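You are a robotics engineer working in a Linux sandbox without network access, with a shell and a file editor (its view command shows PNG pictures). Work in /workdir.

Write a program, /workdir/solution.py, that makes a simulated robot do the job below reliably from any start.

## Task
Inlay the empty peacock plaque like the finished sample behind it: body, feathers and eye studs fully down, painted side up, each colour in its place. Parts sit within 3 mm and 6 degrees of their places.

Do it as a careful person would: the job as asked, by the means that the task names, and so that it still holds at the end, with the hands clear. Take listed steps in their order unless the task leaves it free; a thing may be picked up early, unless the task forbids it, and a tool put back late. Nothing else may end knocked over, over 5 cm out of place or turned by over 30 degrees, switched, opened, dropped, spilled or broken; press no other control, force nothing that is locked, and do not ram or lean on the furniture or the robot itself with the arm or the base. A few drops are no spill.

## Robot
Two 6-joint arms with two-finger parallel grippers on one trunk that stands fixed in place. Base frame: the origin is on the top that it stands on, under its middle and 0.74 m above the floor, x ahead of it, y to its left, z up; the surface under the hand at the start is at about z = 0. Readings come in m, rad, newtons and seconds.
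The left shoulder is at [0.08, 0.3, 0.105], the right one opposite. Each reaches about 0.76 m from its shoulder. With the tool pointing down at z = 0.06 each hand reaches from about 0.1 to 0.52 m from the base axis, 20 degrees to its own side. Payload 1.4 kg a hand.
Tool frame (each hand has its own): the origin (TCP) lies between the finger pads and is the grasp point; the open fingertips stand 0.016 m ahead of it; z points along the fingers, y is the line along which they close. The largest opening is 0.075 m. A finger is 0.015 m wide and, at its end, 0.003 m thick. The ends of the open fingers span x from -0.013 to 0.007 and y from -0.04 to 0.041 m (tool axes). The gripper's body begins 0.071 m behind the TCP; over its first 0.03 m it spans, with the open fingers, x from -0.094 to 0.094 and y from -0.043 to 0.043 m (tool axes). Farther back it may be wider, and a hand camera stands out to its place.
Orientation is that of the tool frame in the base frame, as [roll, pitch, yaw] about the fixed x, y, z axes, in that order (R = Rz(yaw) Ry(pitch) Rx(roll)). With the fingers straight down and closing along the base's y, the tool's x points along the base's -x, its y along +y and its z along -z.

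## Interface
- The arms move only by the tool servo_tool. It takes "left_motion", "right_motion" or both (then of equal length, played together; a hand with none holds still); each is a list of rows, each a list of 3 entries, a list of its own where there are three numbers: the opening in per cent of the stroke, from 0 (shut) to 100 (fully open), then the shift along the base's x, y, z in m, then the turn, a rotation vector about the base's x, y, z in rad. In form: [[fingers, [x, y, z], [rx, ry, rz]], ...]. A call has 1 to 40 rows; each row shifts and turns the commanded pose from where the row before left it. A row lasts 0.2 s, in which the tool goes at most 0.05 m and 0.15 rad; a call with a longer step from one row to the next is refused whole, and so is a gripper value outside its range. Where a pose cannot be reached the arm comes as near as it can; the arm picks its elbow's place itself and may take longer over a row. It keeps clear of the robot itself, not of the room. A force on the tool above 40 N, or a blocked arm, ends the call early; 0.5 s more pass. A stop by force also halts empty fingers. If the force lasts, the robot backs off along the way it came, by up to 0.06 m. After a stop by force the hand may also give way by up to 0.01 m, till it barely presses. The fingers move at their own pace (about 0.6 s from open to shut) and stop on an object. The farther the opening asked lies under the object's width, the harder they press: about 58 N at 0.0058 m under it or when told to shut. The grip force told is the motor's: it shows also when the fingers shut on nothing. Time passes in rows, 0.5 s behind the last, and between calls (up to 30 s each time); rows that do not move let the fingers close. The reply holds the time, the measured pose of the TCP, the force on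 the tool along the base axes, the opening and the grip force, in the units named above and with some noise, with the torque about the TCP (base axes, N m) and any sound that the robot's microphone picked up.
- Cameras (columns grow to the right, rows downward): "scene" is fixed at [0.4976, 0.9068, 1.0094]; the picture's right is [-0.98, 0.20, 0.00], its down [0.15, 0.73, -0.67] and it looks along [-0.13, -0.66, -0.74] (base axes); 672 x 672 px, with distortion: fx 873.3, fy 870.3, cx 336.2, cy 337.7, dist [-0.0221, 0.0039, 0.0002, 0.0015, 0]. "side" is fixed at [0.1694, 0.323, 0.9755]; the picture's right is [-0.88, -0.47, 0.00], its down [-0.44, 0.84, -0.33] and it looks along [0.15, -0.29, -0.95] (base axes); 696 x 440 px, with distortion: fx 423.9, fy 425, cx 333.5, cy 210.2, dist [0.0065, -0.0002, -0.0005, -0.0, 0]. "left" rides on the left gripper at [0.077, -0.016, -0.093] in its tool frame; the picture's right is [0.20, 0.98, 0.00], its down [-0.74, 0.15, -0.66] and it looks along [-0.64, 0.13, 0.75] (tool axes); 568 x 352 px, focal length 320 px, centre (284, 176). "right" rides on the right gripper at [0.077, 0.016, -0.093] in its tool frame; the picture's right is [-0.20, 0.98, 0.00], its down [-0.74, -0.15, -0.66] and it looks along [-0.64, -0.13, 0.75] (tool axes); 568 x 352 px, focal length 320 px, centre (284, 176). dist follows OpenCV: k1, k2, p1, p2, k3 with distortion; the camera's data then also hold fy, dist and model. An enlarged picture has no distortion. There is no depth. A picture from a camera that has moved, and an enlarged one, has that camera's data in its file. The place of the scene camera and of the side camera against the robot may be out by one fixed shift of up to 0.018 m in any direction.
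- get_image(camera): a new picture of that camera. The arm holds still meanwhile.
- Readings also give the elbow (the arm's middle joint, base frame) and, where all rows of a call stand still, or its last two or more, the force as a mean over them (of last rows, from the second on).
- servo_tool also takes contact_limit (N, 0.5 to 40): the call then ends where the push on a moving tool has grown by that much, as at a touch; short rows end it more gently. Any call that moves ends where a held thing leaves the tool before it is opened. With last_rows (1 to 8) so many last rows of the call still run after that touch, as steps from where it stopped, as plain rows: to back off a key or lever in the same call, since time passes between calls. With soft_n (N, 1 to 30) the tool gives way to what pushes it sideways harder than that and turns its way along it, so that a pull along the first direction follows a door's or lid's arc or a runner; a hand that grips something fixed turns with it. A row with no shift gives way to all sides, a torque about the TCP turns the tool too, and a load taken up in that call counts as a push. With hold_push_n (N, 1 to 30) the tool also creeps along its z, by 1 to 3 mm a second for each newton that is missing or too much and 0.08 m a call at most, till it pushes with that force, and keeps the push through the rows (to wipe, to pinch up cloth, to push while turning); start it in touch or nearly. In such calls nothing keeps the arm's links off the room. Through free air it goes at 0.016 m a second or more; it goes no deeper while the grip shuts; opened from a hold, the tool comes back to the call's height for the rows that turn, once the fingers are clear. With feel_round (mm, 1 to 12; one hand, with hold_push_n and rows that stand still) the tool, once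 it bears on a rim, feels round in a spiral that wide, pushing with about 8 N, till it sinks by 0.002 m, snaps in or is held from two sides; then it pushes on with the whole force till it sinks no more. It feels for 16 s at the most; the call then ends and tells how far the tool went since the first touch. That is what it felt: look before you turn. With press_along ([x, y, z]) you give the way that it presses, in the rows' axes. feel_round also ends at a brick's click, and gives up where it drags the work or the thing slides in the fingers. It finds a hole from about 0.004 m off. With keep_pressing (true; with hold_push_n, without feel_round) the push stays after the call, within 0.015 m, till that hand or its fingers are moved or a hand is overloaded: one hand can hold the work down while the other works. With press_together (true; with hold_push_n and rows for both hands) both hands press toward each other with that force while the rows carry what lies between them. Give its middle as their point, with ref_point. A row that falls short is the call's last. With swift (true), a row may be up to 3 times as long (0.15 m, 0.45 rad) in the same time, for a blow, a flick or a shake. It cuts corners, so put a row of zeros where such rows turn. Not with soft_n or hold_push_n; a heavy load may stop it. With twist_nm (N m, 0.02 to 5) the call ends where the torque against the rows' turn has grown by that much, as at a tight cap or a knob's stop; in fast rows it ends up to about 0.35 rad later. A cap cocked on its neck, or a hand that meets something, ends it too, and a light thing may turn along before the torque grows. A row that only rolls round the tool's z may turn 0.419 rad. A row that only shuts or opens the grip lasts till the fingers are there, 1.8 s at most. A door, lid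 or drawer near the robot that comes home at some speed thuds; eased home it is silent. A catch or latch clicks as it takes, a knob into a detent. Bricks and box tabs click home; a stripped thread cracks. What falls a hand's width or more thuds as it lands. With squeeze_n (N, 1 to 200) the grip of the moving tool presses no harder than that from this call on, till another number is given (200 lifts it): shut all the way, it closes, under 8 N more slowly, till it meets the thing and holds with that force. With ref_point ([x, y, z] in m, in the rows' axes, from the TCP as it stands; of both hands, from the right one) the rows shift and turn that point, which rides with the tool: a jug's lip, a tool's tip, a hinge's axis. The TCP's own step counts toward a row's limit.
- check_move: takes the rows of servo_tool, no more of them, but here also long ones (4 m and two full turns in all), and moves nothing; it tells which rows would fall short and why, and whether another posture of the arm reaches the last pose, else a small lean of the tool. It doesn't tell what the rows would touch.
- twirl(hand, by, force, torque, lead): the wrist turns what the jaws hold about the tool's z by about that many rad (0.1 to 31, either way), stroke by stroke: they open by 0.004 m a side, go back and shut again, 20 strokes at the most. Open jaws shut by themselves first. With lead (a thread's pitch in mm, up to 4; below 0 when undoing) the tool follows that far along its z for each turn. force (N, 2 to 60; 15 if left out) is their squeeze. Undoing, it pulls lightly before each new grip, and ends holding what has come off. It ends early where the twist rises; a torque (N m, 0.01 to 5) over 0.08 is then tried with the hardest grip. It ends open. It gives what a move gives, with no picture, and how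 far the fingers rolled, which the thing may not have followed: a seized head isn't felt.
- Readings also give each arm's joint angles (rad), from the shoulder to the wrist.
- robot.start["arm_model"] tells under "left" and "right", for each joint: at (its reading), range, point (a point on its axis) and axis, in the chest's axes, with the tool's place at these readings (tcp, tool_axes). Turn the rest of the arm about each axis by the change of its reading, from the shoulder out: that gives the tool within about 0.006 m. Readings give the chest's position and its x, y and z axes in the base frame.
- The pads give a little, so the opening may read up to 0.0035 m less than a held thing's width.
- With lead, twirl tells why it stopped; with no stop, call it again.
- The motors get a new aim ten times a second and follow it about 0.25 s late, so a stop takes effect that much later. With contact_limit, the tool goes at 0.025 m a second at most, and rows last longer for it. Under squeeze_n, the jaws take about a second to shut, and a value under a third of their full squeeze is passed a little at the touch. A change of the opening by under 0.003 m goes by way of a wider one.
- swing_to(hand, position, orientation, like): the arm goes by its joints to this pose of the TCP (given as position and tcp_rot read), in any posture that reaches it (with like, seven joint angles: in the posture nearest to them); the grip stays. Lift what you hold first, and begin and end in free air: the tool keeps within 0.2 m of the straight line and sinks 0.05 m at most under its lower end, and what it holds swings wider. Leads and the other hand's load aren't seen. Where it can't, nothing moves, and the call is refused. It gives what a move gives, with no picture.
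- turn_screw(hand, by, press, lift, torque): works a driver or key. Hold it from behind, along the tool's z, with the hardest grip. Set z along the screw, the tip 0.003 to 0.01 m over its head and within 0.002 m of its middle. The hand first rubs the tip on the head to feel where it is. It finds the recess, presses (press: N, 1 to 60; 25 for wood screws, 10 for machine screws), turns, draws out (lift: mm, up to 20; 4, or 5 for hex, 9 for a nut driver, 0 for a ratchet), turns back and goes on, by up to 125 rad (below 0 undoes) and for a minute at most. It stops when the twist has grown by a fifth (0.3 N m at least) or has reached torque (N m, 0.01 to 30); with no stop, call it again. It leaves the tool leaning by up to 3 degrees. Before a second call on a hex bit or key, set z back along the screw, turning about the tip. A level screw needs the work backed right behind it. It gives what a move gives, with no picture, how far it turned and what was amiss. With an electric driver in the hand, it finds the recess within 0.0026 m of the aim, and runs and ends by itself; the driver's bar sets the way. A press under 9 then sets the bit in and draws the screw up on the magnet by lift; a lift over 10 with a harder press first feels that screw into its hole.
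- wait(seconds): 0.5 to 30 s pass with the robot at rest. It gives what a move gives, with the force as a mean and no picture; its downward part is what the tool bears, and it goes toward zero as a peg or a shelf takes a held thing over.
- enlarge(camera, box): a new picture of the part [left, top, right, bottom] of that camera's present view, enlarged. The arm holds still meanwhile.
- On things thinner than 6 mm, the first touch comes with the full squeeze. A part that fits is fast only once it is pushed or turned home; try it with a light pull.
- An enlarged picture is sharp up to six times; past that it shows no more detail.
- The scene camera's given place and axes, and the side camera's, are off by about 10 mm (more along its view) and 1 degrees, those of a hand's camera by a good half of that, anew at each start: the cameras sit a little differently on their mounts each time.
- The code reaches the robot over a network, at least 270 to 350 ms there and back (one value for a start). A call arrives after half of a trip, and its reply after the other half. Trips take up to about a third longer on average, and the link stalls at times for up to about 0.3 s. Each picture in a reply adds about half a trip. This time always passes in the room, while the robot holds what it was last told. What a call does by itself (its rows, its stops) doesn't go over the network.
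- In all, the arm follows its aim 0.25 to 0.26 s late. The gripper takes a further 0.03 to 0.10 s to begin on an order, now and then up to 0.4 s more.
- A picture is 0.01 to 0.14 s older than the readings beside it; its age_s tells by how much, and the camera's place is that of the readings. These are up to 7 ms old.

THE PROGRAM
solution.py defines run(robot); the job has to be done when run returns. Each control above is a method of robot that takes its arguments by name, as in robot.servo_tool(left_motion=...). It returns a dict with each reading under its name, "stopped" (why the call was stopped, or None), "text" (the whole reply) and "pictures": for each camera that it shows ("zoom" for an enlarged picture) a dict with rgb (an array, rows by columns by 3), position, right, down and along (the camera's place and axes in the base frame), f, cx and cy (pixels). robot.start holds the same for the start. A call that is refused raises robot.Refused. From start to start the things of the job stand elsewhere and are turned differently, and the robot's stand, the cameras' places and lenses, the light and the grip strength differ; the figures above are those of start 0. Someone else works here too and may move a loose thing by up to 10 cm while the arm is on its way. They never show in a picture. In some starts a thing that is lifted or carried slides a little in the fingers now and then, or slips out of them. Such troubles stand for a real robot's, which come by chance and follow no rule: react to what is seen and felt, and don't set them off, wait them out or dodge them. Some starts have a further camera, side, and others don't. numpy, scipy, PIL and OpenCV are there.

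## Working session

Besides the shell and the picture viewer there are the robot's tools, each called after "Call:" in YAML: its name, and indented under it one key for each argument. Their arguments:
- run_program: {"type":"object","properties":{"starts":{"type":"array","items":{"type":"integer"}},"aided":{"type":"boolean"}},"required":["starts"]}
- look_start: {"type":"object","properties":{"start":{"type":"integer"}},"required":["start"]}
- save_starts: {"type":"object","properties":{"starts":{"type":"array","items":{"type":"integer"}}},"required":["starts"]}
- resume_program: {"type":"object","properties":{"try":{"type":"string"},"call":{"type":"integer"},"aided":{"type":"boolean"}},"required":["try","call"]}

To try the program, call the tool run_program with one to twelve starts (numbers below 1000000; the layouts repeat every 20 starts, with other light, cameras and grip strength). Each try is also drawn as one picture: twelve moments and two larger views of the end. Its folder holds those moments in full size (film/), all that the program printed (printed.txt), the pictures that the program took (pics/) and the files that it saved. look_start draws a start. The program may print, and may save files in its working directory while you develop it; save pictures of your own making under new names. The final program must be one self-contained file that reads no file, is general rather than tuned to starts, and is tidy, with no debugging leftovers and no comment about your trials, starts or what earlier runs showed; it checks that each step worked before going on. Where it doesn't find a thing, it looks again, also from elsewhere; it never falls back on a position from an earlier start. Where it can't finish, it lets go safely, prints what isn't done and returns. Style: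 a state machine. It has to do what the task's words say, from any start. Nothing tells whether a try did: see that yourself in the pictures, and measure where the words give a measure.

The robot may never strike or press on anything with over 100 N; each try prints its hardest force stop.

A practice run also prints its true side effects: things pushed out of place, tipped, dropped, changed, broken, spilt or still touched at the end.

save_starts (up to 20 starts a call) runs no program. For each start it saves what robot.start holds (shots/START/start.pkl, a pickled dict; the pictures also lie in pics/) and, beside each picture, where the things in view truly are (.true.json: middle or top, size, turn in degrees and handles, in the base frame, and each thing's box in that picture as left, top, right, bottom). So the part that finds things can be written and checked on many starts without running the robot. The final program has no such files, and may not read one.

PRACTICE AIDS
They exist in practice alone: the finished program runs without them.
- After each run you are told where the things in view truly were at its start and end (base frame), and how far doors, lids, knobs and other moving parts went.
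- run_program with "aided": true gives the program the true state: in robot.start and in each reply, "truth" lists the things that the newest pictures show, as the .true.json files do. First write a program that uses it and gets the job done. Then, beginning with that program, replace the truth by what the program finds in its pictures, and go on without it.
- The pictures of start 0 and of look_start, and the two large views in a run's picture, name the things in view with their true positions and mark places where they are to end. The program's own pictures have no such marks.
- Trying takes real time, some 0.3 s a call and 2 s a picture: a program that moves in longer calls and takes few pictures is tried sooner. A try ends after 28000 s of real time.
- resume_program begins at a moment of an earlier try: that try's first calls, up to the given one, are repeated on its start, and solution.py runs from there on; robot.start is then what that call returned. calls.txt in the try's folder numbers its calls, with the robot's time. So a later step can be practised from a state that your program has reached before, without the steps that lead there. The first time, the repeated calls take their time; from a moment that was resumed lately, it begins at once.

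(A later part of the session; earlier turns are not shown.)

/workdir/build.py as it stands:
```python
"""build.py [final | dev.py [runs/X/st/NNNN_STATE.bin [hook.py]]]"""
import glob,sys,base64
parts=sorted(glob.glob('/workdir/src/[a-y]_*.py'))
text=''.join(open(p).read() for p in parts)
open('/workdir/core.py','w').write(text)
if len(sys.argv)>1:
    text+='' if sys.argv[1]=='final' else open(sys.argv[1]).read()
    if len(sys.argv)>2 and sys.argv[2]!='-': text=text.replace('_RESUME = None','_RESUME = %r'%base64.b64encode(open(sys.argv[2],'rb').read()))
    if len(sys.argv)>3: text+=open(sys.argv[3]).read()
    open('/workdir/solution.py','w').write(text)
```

```bash
cd /workdir && python3 build.py final && cat src/c_vision.py
```

```text
# --------------------------------------------------------------------------------- vision

# Hue range in degrees, saturation range and least brightness of each paint, after white balance.
PAINTS = {
    "green": (88, 150, 0.33, 1.1, 0.04), "teal": (153, 193, 0.48, 1.1, 0.04),
    "blue": (214, 242, 0.50, 1.1, 0.04), "purple": (250, 328, 0.28, 1.1, 0.04),
    "pink": (332, 362, 0.36, 0.78, 0.08), "orange": (12, 31, 0.68, 1.1, 0.08),
    "yellow": (35, 58, 0.62, 1.1, 0.08), "cream": (29, 62, 0.14, 0.46, 0.33),
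    "table": (178, 222, 0.06, 0.46, 0.08), "dark": (-60, 420, -0.1, 1.1, -0.1),
}
FEATHER_PAINTS = ("green", "teal", "purple")
STUD_PAINTS = ("pink", "orange", "yellow")
SHAPE_OF = {"blue": BODY, **dict.fromkeys(FEATHER_PAINTS, FEATHER), **dict.fromkeys(STUD_PAINTS, STUD)}
CREAM, GREY = np.array([1.11, 1.0, 0.81]), np.array([1.05, 1.0, 0.94])     # tints of the plaque and the fingers
CLIPPED = 250
GAMMA = 2.2
PICTURE, FOCAL = np.array([568, 352]), 320.0     # of a hand camera, in pixels


def sample(image, pixels, beyond=0.0):
    """Interpolated values of an image at pixel positions."""
    count = pixels.size // 2
    table = np.zeros((count // 256 + 1, 256, 2), np.float32)
    table.reshape(-1, 2)[:count] = pixels.reshape(-1, 2)
    values = cv2.remap(image, table, None, cv2.INTER_LINEAR, borderValue=(beyond,) * 3)
    return values.reshape((-1,) + image.shape[2:])[:count].reshape(pixels.shape[:-1] + image.shape[2:])


class View:
    """A hand camera's picture, placed by the arm's present calibration."""

    def __init__(self, arm, picture, gap):
        self.arm, self.gap = arm, gap
        self.rgb = np.asarray(picture["rgb"])
        self.size = np.array(self.rgb.shape[1::-1])
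        self.focal = picture["f"]
        self.middle = np.array([picture["cx"], picture["cy"]]) - 0.5
        told = shift(*picture["position"])
        told[:3, :3] = np.c_[picture["right"], picture["down"], picture["along"]]
        self.reading = arm.joints(pose_of(vector_of(told)) @ inv(arm.told_mount))
        self.scale = self.focal / FOCAL
        self.robot = np.zeros((0, 4))
        self.refresh()

    def refresh(self):
        """Take up a changed calibration."""
        self.tool = self.arm.tool(self.reading + self.arm.offsets)
        self.place(self.tool @ self.arm.mount)
        self.paints = {}
        for name in ("hsv", "light", "blocked"):
            self.__dict__.pop(name, None)

    def place(self, pose):
        self.pose, self.from_base, self.eye = pose, inv(pose), pose[:3, 3]

    def project(self, points):
        local = apply(self.from_base, points)
        pixels = local[..., :2] / np.maximum(local[..., 2:], 5 * MM) * self.focal + self.middle
        return np.clip(pixels, -8000, 8000)

    def relative(self, fit):
        return replace(fit, pose=self.from_base @ fit.pose)

    def point_at(self, pixel, z):
        """Where the ray through a pixel meets the level z, or None."""
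        ray = self.pose[:3, :3] @ [*(pixel - self.middle) / self.focal, 1]
        return self.eye + ray * (z - self.eye[2]) / ray[2] if ray[2] < -0.15 else None

    @cached_property
    def light(self):
        return cv2.GaussianBlur(np.float32(self.rgb / 255) ** GAMMA, (0, 0), 0.8)

    @cached_property
    def hsv(self):
        """The balanced colours; overexposed pixels are taken to be at least as warm as the plaque."""
        balanced = self.rgb * np.float32(self.arm.white / 255)
        red, green, blue = np.moveaxis(balanced, -1, 0)
        np.maximum(red, CREAM[0] * green, out=red, where=self.rgb[..., 0] > CLIPPED, casting="unsafe")
        np.minimum(blue, CREAM[2] * green, out=blue, where=self.rgb[..., :2].min(2) > CLIPPED, casting="unsafe")
        return cv2.cvtColor(cv2.GaussianBlur(balanced, (0, 0), 0.8), cv2.COLOR_RGB2HSV)

    def tints(self, mask):
        """The colours of the well exposed pixels in a mask, relative to their green."""
        pixels = self.rgb[(mask > 0.5) & (self.rgb.max(2) <= CLIPPED)] + 0.5
        return pixels / pixels[:, 1:2]

    def paint(self, name):
        """How surely each pixel shows the paint, from 0 to 1."""
        if name not in self.paints:
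            hue, saturation, value = np.moveaxis(self.hsv, -1, 0)
            first, last, pale, deep, dim = PAINTS[name]
            off = np.abs((hue - (first + last) / 2 + 180) % 360 - 180) - (last - first) / 2
            sure = (ramp(off, 3, -3) * ramp(saturation, pale - 0.05, pale + 0.05)
                    * ramp(saturation, deep + 0.05, deep - 0.05) * ramp(value, dim - 0.02, dim + 0.02))
            self.paints[name] = np.float32(sure * ramp(value, 0.42, 0.32) if name == "dark" else sure)
        return self.paints[name]

    def finger_mask(self):
        mask = np.zeros(self.rgb.shape[:2], np.float32)
        for rings in finger_rings(self.gap):
            pixels = np.int32(self.project(apply(self.tool, rings)))
            for pair in zip(pixels, pixels[1:]):
                cv2.fillConvexPoly(mask, cv2.convexHull(np.vstack(pair)), 1)
        return mask

    @cached_property
    def blocked(self):
        """1 where the fingers or the arms may be in the way."""
        mask = self.finger_mask()
        for ball in self.robot:
            depth = apply(self.from_base, ball[:3])[2]
            if depth > ball[3]:
                radius = 1.2 * self.focal * ball[3] / depth
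                cv2.circle(mask, tuple(map(int, self.project(ball[:3]))), int(radius), 1, -1)
        width = 2 * int(self.scale * (2 if self.arm.calibrated else 24)) + 1
        return cv2.dilate(mask, cv2.getStructuringElement(cv2.MORPH_ELLIPSE, (width, width)))

    def sees(self, points):
        return sample(self.blocked, self.project(points), 1.0) < 0.5

    def silhouette(self, shape, pose, border):
        """A prism's silhouette as a small mask, and the pixel at which the mask begins."""
        pixels = np.clip(self.project(apply(pose, shape.corners)), -self.size, 2 * self.size)
        corner = np.floor(pixels.min(0)) - border
        mask = np.zeros(np.int32(pixels.max(0) - corner + border + 1)[::-1], np.uint8)
        fine = lambda points: np.int32((self.project(apply(pose, points)) - corner) * 16)
        for z in (0, shape.height):
            cv2.fillPoly(mask, [fine(at_height(loop, z)) for loop in shape.loops], 1, shift=4)
        for face in fine(shape.faces):
            cv2.fillConvexPoly(mask, face, 1, shift=4)
        return mask, corner


def hidden(view, points, others, margin):
    """Which points the other shapes, given with their poses, screen from the camera."""
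    screened = np.zeros(len(points), bool)
    for shape, pose in others:
        screened |= shape.hides(apply(inv(pose), points), apply(inv(pose), view.eye), margin)
    return screened


def unhidden(view, points, others, margin):
    return points[~hidden(view, points, others, margin)]


@dataclass
class Fit:
    """A fitted pose, its covariance in its own axes, and how well the edges bear it out."""

    pose: np.ndarray
    covariance: np.ndarray
    support: float
    count: int

    @property
    def good(self):
        return self.support > 0.55 and self.count >= 25


def find_edges(view, shape, paint, pose, others, reach):
    """Search across the shape's visible edges, reach pixels either way, for their places in the view.

    A wide search goes by the paint's border, a narrow one by the sharpest change of colour.
    Returns the model points, the pixels found, the normals and which searches succeeded.
    """
    points, tangents, outward, outline = shape.edges(apply(inv(pose), view.eye))
    world = apply(pose, points)
    keep = view.sees(world) & (outline | (reach <= 4))
    keep[keep] = ~hidden(view, world[keep], others, 1.2 * MM)
    points, world, outline = points[keep], world[keep], outline[keep]
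    if not len(points):
        return points, np.zeros((0, 2)), np.zeros((0, 2)), np.zeros(0, bool)
    pixels = view.project(world)
    along = unit(view.project(apply(pose, points + 0.1 * MM * tangents[keep])) - pixels)
    normals = np.c_[along[:, 1], -along[:, 0]]
    normals *= np.where(((view.project(apply(pose, points + 0.1 * MM * outward[keep])) - pixels)
                         * normals).sum(1) < 0, -1, 1)[:, None]
    step, band = (reach / 12, 4) if reach > 4 else (0.5, 5)
    offsets = np.arange(-round(reach / step) - band, round(reach / step) + band + 1) * step
    lines = pixels[:, None] + offsets[:, None] * normals[:, None]
    total = np.cumsum(sample(view.paint(paint), lines), 1)
    inner = (total[:, band:-band] - total[:, :-2 * band]) / band
    if reach > 4:
        strength, least = inner - (total[:, 2 * band:] - total[:, band:-band]) / band, 0.35
    else:
        light = sum(sample(view.light, lines + k * along[:, None]) for k in (-1.5, 0, 1.5)) / 3
        change = light[:, band + 1:-band + 1] - light[:, band - 1:-band - 1]
        change /= GAMMA * (light.mean(1, keepdims=True) + 0.002) ** (1 - 1 / GAMMA)
        strength, least = norm(change, axis=-1), 0.012
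    offsets = offsets[band:-band]
    favour = np.exp(-0.5 * (offsets / reach) ** 2) * (1 if reach > 4 else 0.3 + inner)
    best = np.clip((strength * favour).argmax(1), 1, len(offsets) - 2)
    rows = np.arange(len(best))
    before, peak, after = (strength[rows, best + k] for k in (-1, 0, 1))
    nudge = np.clip(0.5 * (before - after) / np.minimum(before - 2 * peak + after, -1e-6), -1, 1)
    found = pixels + (offsets[best] + step * (nudge + 0.5 * (reach > 4)))[:, None] * normals
    valid = (peak > least) & (sample(view.blocked, found, 1.0) < 0.5)
    if reach <= 4:
        within = found[:, None] - np.array([1.2, 2.7, 4 * view.scale])[:, None] * normals[:, None]
        valid &= sample(view.paint(paint), within).max(1) > 0.2
    return points, found, normals, valid


def fit_pose(views, shape, paint, pose, spread, others=(), reach=20, attached=()):
    """Fit a shape's pose to its edges in the views.

    spread is the uncertainty of the given pose along and about its own axes, others are the
    shapes and poses that may hide it, and reach is how many plain pixels it may be off.
    attached holds the shape, paint, pose and others of each further thing that moves with it.
    """
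    start, prior = pose, np.diag(np.asarray(spread, float) ** -2)
    pieces = [(shape, paint, pose, others), *attached]
    widest = reach * max(view.scale for view in views)
    reaches = [r for r in widest * 0.72 ** np.arange(12) if r > 4.5] + [4, 4, 3, 2.5]
    for reach in reaches:
        edges = []
        for view, (shape, paint, origin, others) in product(views, pieces):
            place = inv(start) @ origin
            points, *rest = find_edges(view, shape, paint, pose @ place, others, reach)
            edges.append((view, apply(place, points), *rest))
        for _ in range(3):
            information, misses = prior.copy(), []
            pull = prior @ vector_of(inv(start) @ pose)
            for view, points, found, normals, valid in edges:
                points, found, normals = points[valid], found[valid], normals[valid]
                to_camera = view.from_base @ pose
                local = apply(to_camera, points)
                depth = np.maximum(local[:, 2:], 5 * MM)
                miss = ((local[:, :2] / depth * view.focal + view.middle - found) * normals).sum(1)
                slope = np.c_[normals, -(normals * local[:, :2] / depth).sum(1)] * view.focal / depth
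                slope = slope @ to_camera[:3, :3]
                jacobian = np.c_[slope, np.cross(points, slope)]
                width = 0.25 * reach
                weight = 1 / (1 + (miss / width) ** 2) / (2 * width) ** 2
                information += jacobian.T @ (jacobian * weight[:, None])
                pull += jacobian.T @ (weight * miss)
                misses.append(miss)
            pose = pose @ pose_of(-np.linalg.solve(information, pull))
    count = int((np.abs(np.concatenate(misses)) < 1.3).sum())
    return Fit(pose, inv(information), count / max(1, sum(len(points) for _, points, *_ in edges)), count)
```

```bash
cd /workdir && cat src/d_finding.py
```

```text
# -------------------------------------------------------------------------------- finding

SEATED_SPREAD = np.array([1 * MM, 1 * MM, 5 * MM, 3 * DEG, 3 * DEG, 1 * DEG])


@dataclass(eq=False)
class Part:
    """A body, feather or stud: where it was last seen, and the seat that it fills, if any."""

    paint: str
    pose: np.ndarray
    quality: float = 0         # of the sighting
    askew: bool = False        # it may not lie flat on the table
    oriented: bool = False     # a stud's top has been told from its base
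    seat: object = None
    setbacks: int = 0

    @property
    def shape(self):
        return SHAPE_OF[self.paint]

    @property
    def middle(self):
        return apply(self.pose, self.shape.centre)


def plan_view(view, values, frame, half, cell):
    """A picture's values laid out on a square of the frame's xy plane, with 0 where it is unseen."""
    ticks = np.arange(-round(half / cell), round(half / cell) + 1) * cell
    x, y = np.meshgrid(ticks, ticks)
    pixels = view.project(apply(frame, np.stack([x, y, 0 * x], -1)))
    return sample(values * (1 - view.blocked), pixels)


def match_outline(plan, loops, cell, rim, headings):
    """The pose in a plan at which the filled loops best cover its positive cells, and the score."""
    half = round((max(norm(loop[:, :2], axis=1).max() for loop in loops) + rim) / cell)
    plan = cv2.copyMakeBorder(plan, half, half, half, half, cv2.BORDER_CONSTANT, value=0)
    brush = cv2.getStructuringElement(cv2.MORPH_ELLIPSE, (2 * round(rim / cell) + 1,) * 2)
    best = -np.inf, None
    for angle in headings:
        filled = np.zeros((2 * half + 1,) * 2, np.float32)
        turned = [loop[:, :2] @ turn("z", angle)[:2, :2].T / cell + half for loop in loops]
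        cv2.fillPoly(filled, [np.int32(np.round(loop * 16)) for loop in turned], 1, shift=4)
        template = 2 * filled - cv2.dilate(filled, brush)
        scores = cv2.matchTemplate(plan, template, cv2.TM_CCORR) / np.abs(template).sum()
        _, score, _, place = cv2.minMaxLoc(scores)
        if score > best[0]:
            best = score, shift(*(np.array(place) - len(scores) // 2) * cell) @ turn("z", angle)
    return best


def find_plaque(view, guess, within):
    """Fit the plaque, which may lie that far from the guess, to a picture of a roughly known camera."""
    plan = plan_view(view, 2 * view.paint("cream") - 1, guess, 0.17 + within, 3 * MM)
    _, pose = match_outline(plan, PLAQUE_LOOPS, 3 * MM, 15 * MM, np.arange(-15, 16, 3) * DEG)
    return fit_pose([view], PLAQUE, "cream", guess @ pose, [0.02] * 3 + [4 * DEG] * 3, reach=20)


def is_plaque(fit):
    return fit.good and fit.count > 180 and lean(fit.pose) < 12 * DEG and abs(fit.pose[2, 3] - PLAQUE_TOP) < 0.045


def fit_fingers(views):
    """The tool's pose in the camera's frame, from pictures taken at one opening.

    The dark fingers stand still while the background changes, so they stand out in the
    brightest value of each pixel.
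    """
    view = copy.copy(views[0])
    view.rgb = np.max([other.rgb for other in views], 0)
    view.refresh()
    view.blocked = np.zeros(view.rgb.shape[:2], np.float32)
    view.blocked[-60:] = 1
    fingers = Solid([rings[1:] for rings in finger_rings(view.gap)], 1.2 * MM)
    fit = fit_pose([view], fingers, "dark", view.tool, [4 * MM] * 3 + [1 * DEG] * 3, reach=10)
    return view.relative(fit)


def whitening(covariance, shift_noise, turn_noise):
    """Matrix that scales a pose error to units of its uncertainty."""
    floor = np.diag([shift_noise ** 2] * 3 + [turn_noise ** 2] * 3)
    return inv(np.linalg.cholesky(covariance + floor))


def calibrate(arms, sightings, fingers, plaque):
    """Solve for the arms' joint offsets and camera mounts, and for the level plaque's pose.

    sightings holds (view, fit of the plaque in the camera's frame), and fingers maps an arm to
    the fit of its tool in the camera's frame. Returns the plaque and each sighting's error.
    """
    spread = np.array([2, 0.7, 1, 3, 3, 2]) * DEG, np.array([6 * MM] * 3 + [0.6 * DEG] * 3)
    spread = np.tile(np.concatenate(spread), len(arms))
    scales = [whitening(fit.covariance, 0.6 * MM, 0.15 * DEG) for _, fit in sightings]

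    def adopt(values):
        for arm, own in zip(arms, values[3:].reshape(-1, 12)):
            arm.offsets, arm.mount = own[:6], arm.told_mount @ pose_of(own[6:])
        return plaque @ shift(*values[:2]) @ turn("z", values[2])

    def errors(values):
        place = adopt(values)
        seen = [scale @ vector_of(inv(view.arm.tool(view.reading + view.arm.offsets) @ view.arm.mount @ fit.pose) @ place)
                for (view, fit), scale in zip(sightings, scales)]
        held = [whitening(fit.covariance, 0.4 * MM, 0.3 * DEG) @ vector_of(inv(arm.mount @ fit.pose))
                for arm, fit in fingers.items()]
        return np.concatenate(seen + held + [values[3:] / spread])

    result = least_squares(errors, np.zeros(3 + len(spread)), loss="soft_l1", f_scale=2, x_scale=0.01)
    misses = errors(result.x)[:6 * len(sightings)].reshape(-1, 6)
    return adopt(result.x), norm(misses, axis=1)


def inlay_of(plaque):
    """Shapes and poses of all parts of a finished plaque."""
    seats = plaque @ FEATHER_SEATS
    return [(BODY, plaque @ BODY_SEAT)] + [(shape, seat) for shape in (FEATHER, STUD) for seat in seats]


def find_sample(view, plaque):
    """Fit the finished plaque that leans on its stand behind the empty one."""
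    guesses = []
    for behind, swivel in zip(*grid(np.arange(0.2, 0.36, 0.025), np.array([-12, 0, 12]) * DEG)):
        frame = plaque @ shift(behind, 0.04) @ turn("z", swivel) @ SAMPLE_STANCE
        plan = plan_view(view, 2 * view.paint("cream") - 1, frame, 0.3, 4 * MM)
        score, pose = match_outline(plan, PLAQUE_LOOPS, 4 * MM, 12 * MM, [0.0])
        guesses.append((score, frame @ pose))
    guesses.sort(key=lambda guess: -guess[0])
    fits = [fit_pose([view], PLAQUE, "cream", pose, [0.02] * 3 + [8 * DEG] * 3, inlay_of(pose), 14)
            for _, pose in guesses[:3]]
    return max(fits, key=lambda fit: fit.count)


def paint_share(view, paint, points):
    """How much of the points that the view sees shows the paint, and how many those are."""
    seen = view.sees(points)
    return float(sample(view.paint(paint), view.project(points))[seen].sum() / max(1, seen.sum())), int(seen.sum())


def read_sample(view, pose):
    """Votes for the paint of the feather and of the stud in each of the sample's seats."""
    inlay = inlay_of(pose)
    votes = np.zeros((2, len(FEATHER_SEATS), 3))
    for kind, (shape, paints) in enumerate([(FEATHER, FEATHER_PAINTS), (STUD, STUD_PAINTS)]):
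        for index, seat in enumerate(pose @ FEATHER_SEATS):
            points = unhidden(view, apply(seat, TOP_SPOTS[shape]), [(s, p) for s, p in inlay if s is STUD], 0)
            for choice, paint in enumerate(paints):
                share, count = paint_share(view, paint, points)
                votes[kind, index, choice] = share * count / len(TOP_SPOTS[shape])
    return votes


def guess_poses(view, shape, paint, pixel, rests):
    """The resting poses whose silhouettes best match the paint around a pixel, best first."""
    evidence = (2 * view.paint(paint) - 1) * (1 - view.blocked)
    brush = np.ones((2 * int(2 * view.scale) + 3,) * 2, np.uint8)
    guesses = []
    for rest in rests:
        middle = apply(rest, shape.centre)
        place = view.point_at(pixel, middle[2])
        if place is None:
            continue
        mask, corner = view.silhouette(shape, shift(*(place - middle)) @ rest, len(brush))
        template = np.float32(2.0 * mask - cv2.dilate(mask, brush))
        slack = max(4, min(mask.shape) // 3)
        x, y = np.meshgrid(*(np.arange(-slack, size + slack) for size in mask.shape[::-1]))
        scores = cv2.matchTemplate(sample(evidence, np.stack([x, y], -1) + corner), template, cv2.TM_CCORR)
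        _, score, _, best = cv2.minMaxLoc(scores)
        place = view.point_at(pixel + np.array(best) - slack, middle[2])
        if place is not None:
            guesses.append((score / np.abs(template).sum(), shift(*(place - middle)) @ rest))
    return sorted(guesses, key=lambda guess: -guess[0])


def resting_spread(shape, pose, slide, spin, askew=False):
    """Uncertainty, in its own axes, of a part that lies on the table, or askew on other things."""
    upright = np.abs(pose[2, :3]) > 0.7
    turns = np.where(upright | askew, spin, 0.6 * DEG)
    if shape is STUD:
        turns[2] = 0.01 * DEG
    return np.concatenate([np.where(upright & (not askew), 1.5 * MM, slide), turns])


def blobs(mask):
    """Areas and middles of the patches in a mask."""
    closed = cv2.morphologyEx(np.uint8(mask), cv2.MORPH_CLOSE, np.ones((3, 3)))
    _, _, stats, centres = cv2.connectedComponentsWithStats(closed)
    return [(area, pixel) for area, pixel in zip(stats[1:, cv2.CC_STAT_AREA], centres[1:]) if area >= 60]


def fit_blob(view, paint, area, pixel, others, level, askew):
    """Rated candidates for a part that shows as this patch of paint and rests about at that level."""
    shape = SHAPE_OF[paint]
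    place = view.point_at(pixel, level + shape.height / 2)
    if place is None or not in_good_sight(view, place):
        return []
    size = area * (apply(view.from_base, place)[2] / view.focal) ** 2 / (2 * shape.radius * shape.height)
    around = [(other, pose) for other, pose in others
              if askew or other is not shape or norm(apply(pose, shape.centre) - place) > 0.6 * shape.radius + 0.01]
    if not 0.2 < size < 4 or hidden(view, place[None], around, 0)[0]:
        return []
    rests = np.concatenate([RESTS[shape], STUD_LEANS]) if askew and shape is STUD else RESTS[shape]
    guesses = guess_poses(view, shape, paint, pixel, shift(0, 0, level) @ rests)
    poses = [pose for rank, (score, pose) in enumerate(guesses)
             if rank < 3 and score > max(0.25, guesses[0][0] - 0.1) or shape is STUD and lean(pose) < 0.1]
    rated = []
    for pose in poses:
        spread = resting_spread(shape, pose, 6 * MM, 12 * DEG, askew)
        fit = fit_pose([view], shape, paint, pose, spread, around, 12 if askew else 6)
        share = agreement(view, shape, paint, fit.pose, around) if fit.good else 0
        if share > 0.55:
            pose, eye = with_eye_on_top(view, paint, fit.pose)
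            rating = share * fit.support + 0.8 * (eye is True) + 0.2 * (lean(pose) < 0.1)
            rated.append((rating, Part(paint, pose, rating * fit.count, askew, eye is not None)))
    return rated


def detect_parts(view, paint, others):
    """The parts of one paint that lie in view on the table."""
    rated = [fit_blob(view, paint, area, pixel, others, 0.0, False)
             for area, pixel in blobs(view.paint(paint) * (1 - view.blocked) > 0.5)]
    return [max(tries, key=lambda pair: pair[0])[1] for tries in rated if tries]


def detect_strays(view, paint, others, known, jig):
    """Parts of one paint that lie on or against the jig, other than those at the known poses."""
    shape = SHAPE_OF[paint]
    mask = np.uint8(view.paint(paint) * (1 - view.blocked) > 0.5)
    for pose in known:
        cv2.fillConvexPoly(mask, cv2.convexHull(np.int32(view.project(apply(pose, 1.1 * shape.corners)))), 0)
    parts = []
    for area, pixel in blobs(mask):
        place = view.point_at(pixel, PLAQUE_TOP)
        if place is not None and JIG.outside(apply(inv(jig), place)) < 0.04:
            tries = [pair for level in (0.008, JIG.height, PLAQUE_TOP, PLAQUE_TOP + 0.012)
                     for pair in fit_blob(view, paint, area, pixel, others, level, True)]
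            parts += [max(tries, key=lambda pair: pair[0])[1]] if tries else []
    return parts


def with_eye_on_top(view, paint, pose):
    """A stud's pose, turned end for end if its dot says so, and whether the visible end has the dot.

    The latter is None where the view cannot tell, and for other parts.
    """
    if SHAPE_OF[paint] is not STUD:
        return pose, None
    facing = unit(view.eye - apply(pose, STUD.centre)) @ pose[:3, 2]
    near, far = (pose, pose @ END_FOR_END) if facing > 0 else (pose @ END_FOR_END, pose)
    dot, ring = apply(near, at_height(circle(1.5 * MM, 6), STUD.height + 0.5 * MM)), apply(near, TOP_SPOTS[STUD])
    share, count = paint_share(view, paint, ring)
    if abs(facing) < 0.3 or count < 6 or share < 0.4 or not view.sees(dot).all():
        return pose, None
    colours = [np.float32(sample(view.rgb, view.project(points[view.sees(points)]))).mean(0) for points in (dot, ring)]
    bluer = np.subtract(*[(blue - red) / (blue + red + 1) for red, _, blue in colours])
    return (near, True) if bluer > 0.3 else (far, False) if bluer < 0.1 else (pose, None)


def fit_in_seat(view, part, seat, depth, others):
    """The best fit of a part in or on the seat at this pose, and whether it lies fully down; or None."""
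    base = at_height(part.shape.loops[0], 0)
    rated = []
    for pose, reach in [(seat, 6), (part.pose, 12), (seat @ shift(0, 0, depth / 2), 12), (seat @ shift(0, 0, depth), 18)]:
        fit = fit_pose([view], part.shape, part.paint, pose, SEATED_SPREAD * reach / 6, others, reach)
        misses = apply(inv(seat) @ fit.pose, base) - base
        down = misses[:, 2].max() < 5 * MM
        if fit.good and not (down and norm(misses[:, :2], axis=1).max() > 3 * MM):
            rated.append((fit.support * fit.count * (1.15 if down else 1), fit, down))
    return max(rated, key=lambda entry: entry[0])[1:] if rated else None


def is_gone(view, part, others):
    """Whether the view shows the part's place well, and none of its paint there."""
    points = part.middle + np.array(grid(*[[-0.012, 0, 0.012]] * 2, [0, part.shape.height / 2])).T
    share, count = paint_share(view, part.paint, unhidden(view, points, others, 2 * MM))
    return in_good_sight(view, part.middle) and count == len(points) and share < 0.06


def agreement(view, shape, paint, pose, others=()):
    """Share of the silhouette that shows the paint, less the share of its surroundings that does."""
    width = 2 * int(2 * view.scale) + 3
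    mask, corner = view.silhouette(shape, pose, width)
    shares = []
    for zone in (cv2.erode(mask, np.ones((3, 3))), cv2.dilate(mask, np.ones((width, width))) - cv2.dilate(mask, np.ones((3, 3)))):
        pixels = np.argwhere(zone)[::3, ::-1] + corner
        rays = unit(np.c_[(pixels - view.middle) / view.focal, np.ones(len(pixels))])
        points = apply(view.pose, rays * norm(apply(pose, shape.centre) - view.eye))
        shares.append(paint_share(view, paint, unhidden(view, points, others, 1 * MM))[0])
    return shares[0] - shares[1]


def in_good_sight(view, place):
    distance = norm(view.eye - place)
    return 0 < place[0] < 0.72 and abs(place[1]) < 0.62 and distance < min(0.5, (view.eye[2] - place[2]) / 0.3)
```

```bash
cd /workdir && cat src/e_room.py src/f_arm.py
```

```text
# ----------------------------------------------------------------------------- collisions

SLAB = Prism([PLAQUE_LOOPS[0][:, :2]], 17 * MM)
SAMPLE_SLAB = Prism([PLAQUE_LOOPS[0][:, :2]], 0.06)
SAMPLE_STAND = Prism([rectangle(-0.075, 0.09, -0.115, 0.115)], 0.06)
MAST = Prism([circle(0.05)], 0.8)
ARM_FOOT = Prism([circle(0.04)], 0.14)
ARM_PLATE = Prism([rectangle(-0.04, 0.04, -0.102, 0.102)], 3 * MM)
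TRUNK = [([-0.03, 0, 0], [-0.03, 0, 1], 0.022), ([-0.03, 0, 0], [-0.03, 0, 0.068], 0.068)] + [
    capsule for y in (-0.3, 0.3) for capsule in [([0.06, y, 0], [0.06, y, 0.098], 0.063),
                                                 ([0.065, y - 0.077, 0.033], [0.065, y + 0.077, 0.033], 0.04)]]
UNKNOWN_HEIGHT = 0.115


def _finger_balls():
    balls = []
    for z in np.array([15.6, 9, 1.5, -5, -13, -23, -34]) * MM:
        x0, x1, y0, y1 = (np.interp(z, FINGER[:, 0], column) for column in FINGER[:, 1:].T)
        balls += [[x, y, z, 0] for x in np.linspace(x0, x1, 2 + int((x1 - x0) / 0.016)) for y in (y0, y1)]
    balls += [[x, 0.013, -0.046, 0.011] for x in (-0.046, -0.024, -0.002)]
    return np.array(balls + [[x, 0.015, -0.062, 0.014] for x in (-0.081, -0.055, -0.03, -0.005)])


FINGER_BALLS = _finger_balls()
HAND_BALLS = np.array([[x, y, -0.078, 0.017] for x in (-0.08, -0.044, -0.008) for y in (-0.03, 0, 0.03)]
                      + [[-0.044, 0, z, 0.037] for z in (-0.115, -0.145)]
                      + [[x, 0, -0.12, 0.012] for x in (0.0, 0.025, 0.05)])


def hand_balls(arm, gap):
    """Spheres (x, y, z, radius) that stand for the fingers, the gripper and its camera."""
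    finger = FINGER_BALLS + [0, gap / 2, 0, 0]
    camera = [*apply(arm.told_mount, np.array([0, 0, -0.011])), 0.022]
    return np.vstack([finger, finger * [1, -1, 1, 1], HAND_BALLS, camera])


def link_balls(links):
    """Spheres along the upper arm, the forearm and the wrist."""
    shoulder, elbow, pitch, swing = (link[..., None, :3, 3] for link in links[:4])
    shares = np.linspace(0.2, 1, 5)[:, None]
    centres = np.concatenate([shoulder + shares * (elbow - shoulder), elbow + shares * (pitch - elbow), swing], -2)
    return np.concatenate([centres, np.full(centres.shape[:-1] + (1,), 0.046)], -1)


def placed(pose, balls):
    centres = apply(pose, balls[:, :3])
    return np.concatenate([centres, np.broadcast_to(balls[:, 3:], centres.shape[:-1] + (1,))], -1)


def ball_gap(first, second):
    """Least distance between two sets of spheres, for each of a stack of sets."""
    offsets = first[..., :, None, :3] - second[..., None, :, :3]
    return (norm(offsets, axis=-1) - first[..., :, None, 3] - second[..., None, :, 3]).min((-1, -2))


def capsule_gap(balls, start, end, radius):
    """Least distance of a set of spheres from a capsule, for each of a stack of sets and capsules."""
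    start, axis = np.asarray(start)[..., None, :], np.subtract(end, start)[..., None, :]
    share = np.clip(((balls[..., :3] - start) * axis).sum(-1) / (axis ** 2).sum(-1), 0, 1)
    return (norm(balls[..., :3] - start - share[..., None] * axis, axis=-1) - balls[..., 3]).min(-1) - radius


def self_gap(arm, joints, gap):
    """How far the hand stays from where the robot, by its readings, refuses to bring it nearer to itself."""
    links = arm.links(joints - arm.offsets)
    hand = placed(links[-1], hand_balls(arm, gap))
    hand[..., -1, 3] -= 9 * MM     # the robot allows its camera less room than it needs among things
    uppers = [(shoulder[..., :3, 3], elbow[..., :3, 3], 0.044)
              for shoulder, elbow, *_ in (links, arm.partner.links(arm.partner.parked))]
    return np.min([capsule_gap(hand, *capsule) for capsule in TRUNK + uppers], 0)


class Clutter:
    """Map of the table. Whatever is neither bare nor a known thing counts as a tall heap."""

    CELL = 5 * MM
    CORNER = np.array([-0.25, -0.8])

    def __init__(self):
        x, y = np.meshgrid(np.arange(220), np.arange(320))
        self.points = np.stack([x, y, 0 * x], -1) * self.CELL + [*self.CORNER, 0]
        self.known = np.zeros(x.shape, bool)

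    def add(self, cells):
        self.known |= cells
        self.__dict__.pop("field", None)

    def explain(self, shape, pose, margin):
        self.add(shape.outside(apply(inv(pose), self.points)) < margin)

    def take(self, view, things):
        """Enter the bare table in a view, and the strips of it that the known things hide."""
        near = norm(self.points - view.eye, axis=-1) < min(0.6, view.eye[2] / 0.3)
        points = self.points[near]
        bare = sample(view.paint("table"), view.project(points)) > 0.5
        near[near] = view.sees(points) & (bare | hidden(view, points, things, 4 * MM))
        self.add(near)

    @cached_property
    def field(self):
        heaps = cv2.morphologyEx(np.uint8(~self.known), cv2.MORPH_OPEN, np.ones((5, 5)))
        return self.CELL * np.clip(signed_distance(heaps), -100, 100)

    def distance(self, points):
        beside = sample(self.field, (points[..., :2] - self.CORNER) / self.CELL, -1.0)
        flank = (points[..., 2] - 0.035 + 5 * beside) / math.hypot(1, 5)
        return np.maximum.reduce([beside, flank, points[..., 2] - UNKNOWN_HEIGHT])


class Room:
    """Everything that the arms must keep clear of."""

    FAR = 0.04     # clearances are not told apart beyond this

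    def __init__(self, arms):
        self.arms = arms
        self.parts = []
        self.clutter = Clutter()
        self.robot = [(MAST, shift(0.01))] + [(shape, shift(*arm.foot[:2])) for arm in arms
                                              for shape in (ARM_FOOT, ARM_PLATE)]
        self.jig = []
        self.sample = [(Prism([rectangle(0.49, 0.8, -0.2, 0.45)], 0.26), shift())]
        for shape, pose in self.robot:
            self.clutter.explain(shape, pose, 0.02)

    def set_plaque(self, plaque):
        self.jig = [(JIG, plaque @ shift(0, 0, -PLAQUE_TOP)), (SLAB, plaque @ shift(0, 0, -SLAB.height))]
        self.clutter.explain(*self.jig[0], 0.015)

    def set_sample(self, pose):
        footing = shift(*pose[:2, 3]) @ turn("z", math.atan2(-pose[0, 1], pose[1, 1]))
        self.sample = [(SAMPLE_SLAB, pose @ shift(0, 0, -0.03)), (SAMPLE_STAND, footing)]
        self.clutter.add((np.abs(apply(inv(footing), self.clutter.points)[..., :2]) < [0.09, 0.17]).all(-1))

    def things(self, but=()):
        """Shapes and poses of the parts."""
        return [(part.shape, part.pose) for part in self.parts if part not in but]

    def gap(self, balls, but=()):
        """Distance of each sphere from the nearest thing on the table."""
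        points, radii = balls[..., :3].reshape(-1, 3), balls[..., 3].ravel()
        gaps = np.minimum(self.clutter.distance(points), 0.71 - points[:, 0]) - radii
        for shape, pose in self.jig + self.sample + self.robot + self.things(but):
            top = apply(pose, shape.corners)[:, 2].max()
            near = np.flatnonzero(points[:, 2] - radii < top + self.FAR)
            local = apply(inv(pose), points[near])
            close = np.abs(local[:, :2]).max(1) - radii[near] < shape.radius + self.FAR
            near = near[close]
            gaps[near] = np.minimum(gaps[near], shape.distance(local[close]) - radii[near])
        return np.minimum(gaps, self.FAR).reshape(balls.shape[:-1])

    def clearance(self, arm, joints, gap, but=(), load=None, with_partner=True):
        """Least distance of the arm, and of the points of its load, from anything, for each posture."""
        joints = np.nan_to_num(joints)
        links = arm.links(joints)
        balls = [placed(links[-1], hand_balls(arm, gap)), link_balls(links)[..., 4:, :]]
        if load is not None:
            balls.append(placed(links[-1], np.c_[load, np.zeros(len(load))]))
        balls = np.concatenate(balls, -2)
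        least = np.minimum(self.gap(balls, but), balls[..., 2] - balls[..., 3]).min(-1)
        least = np.minimum(least, self_gap(arm, joints, gap) + 7 * MM)
        if with_partner:
            least = np.minimum(least, ball_gap(balls[..., ::2, :], arm.partner.balls()) - 0.03)
        return least


# --------------------------------------------------------------------------------- motion

SQUEEZE = 30.0     # newtons
SHAKE = np.outer([1, -0.8, 0.6, -0.4, 0.2, 0, 0], [3 * MM, 3 * MM, 4 * MM, 0.015, 0.015, 0.02])
PARKED = np.array([0.6, -0.45, -0.05, -0.25, 0.0, 0.0])


class Setback(Exception):
    """A step did not work out."""


class Unreachable(Setback):
    """The arm cannot get to a pose."""


class Arm(Kinematics):
    """One arm with its gripper and camera. Every move starts from the latest readings.

    The joints are springs with friction. A dying shake at the end of a move frees them, so that
    the tool comes to rest close to its command; a command beyond an obstacle presses gently.
    """

    def __init__(self, robot, name, side):
        super().__init__(side)
        self.robot, self.name = robot, name
        self.white, self.calibrated = np.ones(3), False
        self.parked = PARKED * [side, 1, 1, 1, 1, 1]
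        self.opening = STROKE
        self.lead = np.zeros(6)     # of the command over the tool, since the tool last stood free
        self.refused = []
        self.partner = None
        self.note(robot.start)

    def note(self, reply):
        self.told = shift(*reply[f"{self.name}_position"])
        self.told[:3, :3] = Rotation.from_euler("xyz", reply[f"{self.name}_tcp_rot"]).as_matrix()
        self.gap = reply[f"{self.name}_finger_gap"]

    @property
    def posture(self):
        return self.joints(self.told) + self.offsets

    @property
    def pose(self):
        return self.tool(self.posture)

    def balls(self):
        links = self.links(self.posture)
        return np.vstack([link_balls(links), placed(links[-1], hand_balls(self, self.gap))[::2]])

    def rows(self, path, reach, twist):
        """Rows that lead from the present pose along a path of postures, no longer than given."""
        poses = np.concatenate([self.told[None], self.tool(path - self.offsets)])
        steps = vector_of(inv(poses[:-1]) @ poses[1:])
        lengths = np.maximum(norm(steps[:, :3], axis=1) / reach, norm(steps[:, 3:], axis=1) / twist)
        marks = np.concatenate([[0], np.cumsum(lengths + 1e-9)])
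        stops = np.interp(np.linspace(0, marks[-1], math.ceil(marks[-1]) + 1), marks, np.arange(len(marks)))
        index = np.minimum(np.int32(stops), len(steps) - 1)
        stops = poses[index] @ pose_of(steps[index] * (stops - index)[:, None])
        return self.detour(np.cumsum(change(stops[:-1], stops[1:]), 0))

    def detour(self, offsets):
        """Rows through the given shifts and turns from the commanded pose, in base axes."""
        steps = np.diff(offsets, axis=0, prepend=np.zeros((1, 6)))
        return [[100 * self.opening / STROKE, step[:3].tolist(), step[3:].tolist()] for step in steps]

    def still(self, count):
        return self.detour(np.zeros((count, 6)))

    def lift(self, height, pace=3 * MM):
        """Rows that raise the command, or lower it."""
        return self.detour(np.linspace(0, [0, 0, height, 0, 0, 0], 1 + math.ceil(abs(height) / pace))[1:])

    def bearing(self, pose, overtravel):
        """Rows that bring the tool to the pose and have it press straight down there, by so much overtravel."""
        offset = change(self.pose, pose) + overtravel * self.give(self.posture) - self.lead
        return self.detour(np.linspace(0, offset, 2 + int(norm(offset[:3]) / (3 * MM)))[1:])

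    def servo(self, rows, **options):
        for first in range(0, len(rows), 40):
            batch, before = rows[first:first + 40], self.told
            try:
                reply = self.robot.servo_tool(**{f"{self.name}_motion": batch}, **options)
            except self.robot.Refused as refusal:
                raise Setback(f"the {self.name} arm refused a move: {refusal}") from refusal
            self.note(reply)
            self.lead += np.sum([move + spin for _, move, spin in batch], 0) - change(before, self.told)
            if reply["stopped"]:
                raise Setback(f"the {self.name} arm was stopped: {reply['stopped']}")
            if any("out of reach" in key for key in reply):
                raise Unreachable(f"the {self.name} arm fell short of a pose")

    def follow(self, path, pace=0.04, then=None):
        """Follow a path of postures at the given length of row, and then play further rows."""
        if not np.isfinite(path).all():
            raise Unreachable("a pose is out of reach")
        self.servo(self.rows(path, pace, min(0.135, 4 * pace)) + (then or self.still(1)))

    def line_to(self, pose):
        return self.joints(between(self.pose, pose, np.linspace(0, 1, 9)[1:]))

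    def move_to(self, pose, tolerance=6 * MM, pace=0.02):
        """Go straight to a pose through free air, and make up for what the soft joints fall short."""
        for share in (1, 0.8, 0.6, 0.6):
            goal = between(self.pose, pose, share)
            self.follow(self.line_to(goal), pace, self.detour(SHAKE) if tolerance < 3 * MM else None)
            error = change(pose, self.pose)
            if max(norm(error[:2]), 0.4 * abs(error[2]), 0.06 * norm(error[3:])) < tolerance:
                break
        self.lead = np.zeros(6)

    def can_follow(self, path):
        """Ask the robot whether the path keeps clear of its own body."""
        for reach in (0.08, 0.2, 0.5):
            rows = self.rows(path, reach, 3 * reach)
            if len(rows) <= 40:
                break
        return "fall short" not in self.robot.check_move(**{f"{self.name}_motion": rows})["text"]

    def set_opening(self, opening):
        self.opening = min(opening, STROKE)
        self.servo(self.still(3), squeeze_n=SQUEEZE)

    def look(self, points=None):
        """Take a picture; given points, enlarge the part of it around them."""
        if points is None:
            picture = self.robot.get_image(camera=self.name)["pictures"][self.name]
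        else:
            local = apply(inv(self.pose @ self.mount), points)
            pixels = local[:, :2] / np.maximum(local[:, 2:], 0.02) * FOCAL + PICTURE / 2
            half = PICTURE / 2 * np.clip((np.ptp(pixels, axis=0) / PICTURE).max(), 0.25, 0.95)
            middle = np.clip((pixels.min(0) + pixels.max(0)) / 2, half, PICTURE - half)
            box = [round(value) for value in (*(middle - half), *(middle + half))]
            picture = self.robot.enlarge(camera=self.name, box=box)["pictures"]["zoom"]
        view = View(self, picture, self.gap)
        if not self.calibrated:     # a first white balance; the dark fingers overstate the cast a little
            self.white = (GREY / np.median(view.tints(cv2.erode(view.finger_mask(), np.ones((41, 41)))), 0)) ** 0.8
        view.robot = np.vstack([self.partner.balls(), link_balls(self.links(self.posture))[:6]])
        return view
```

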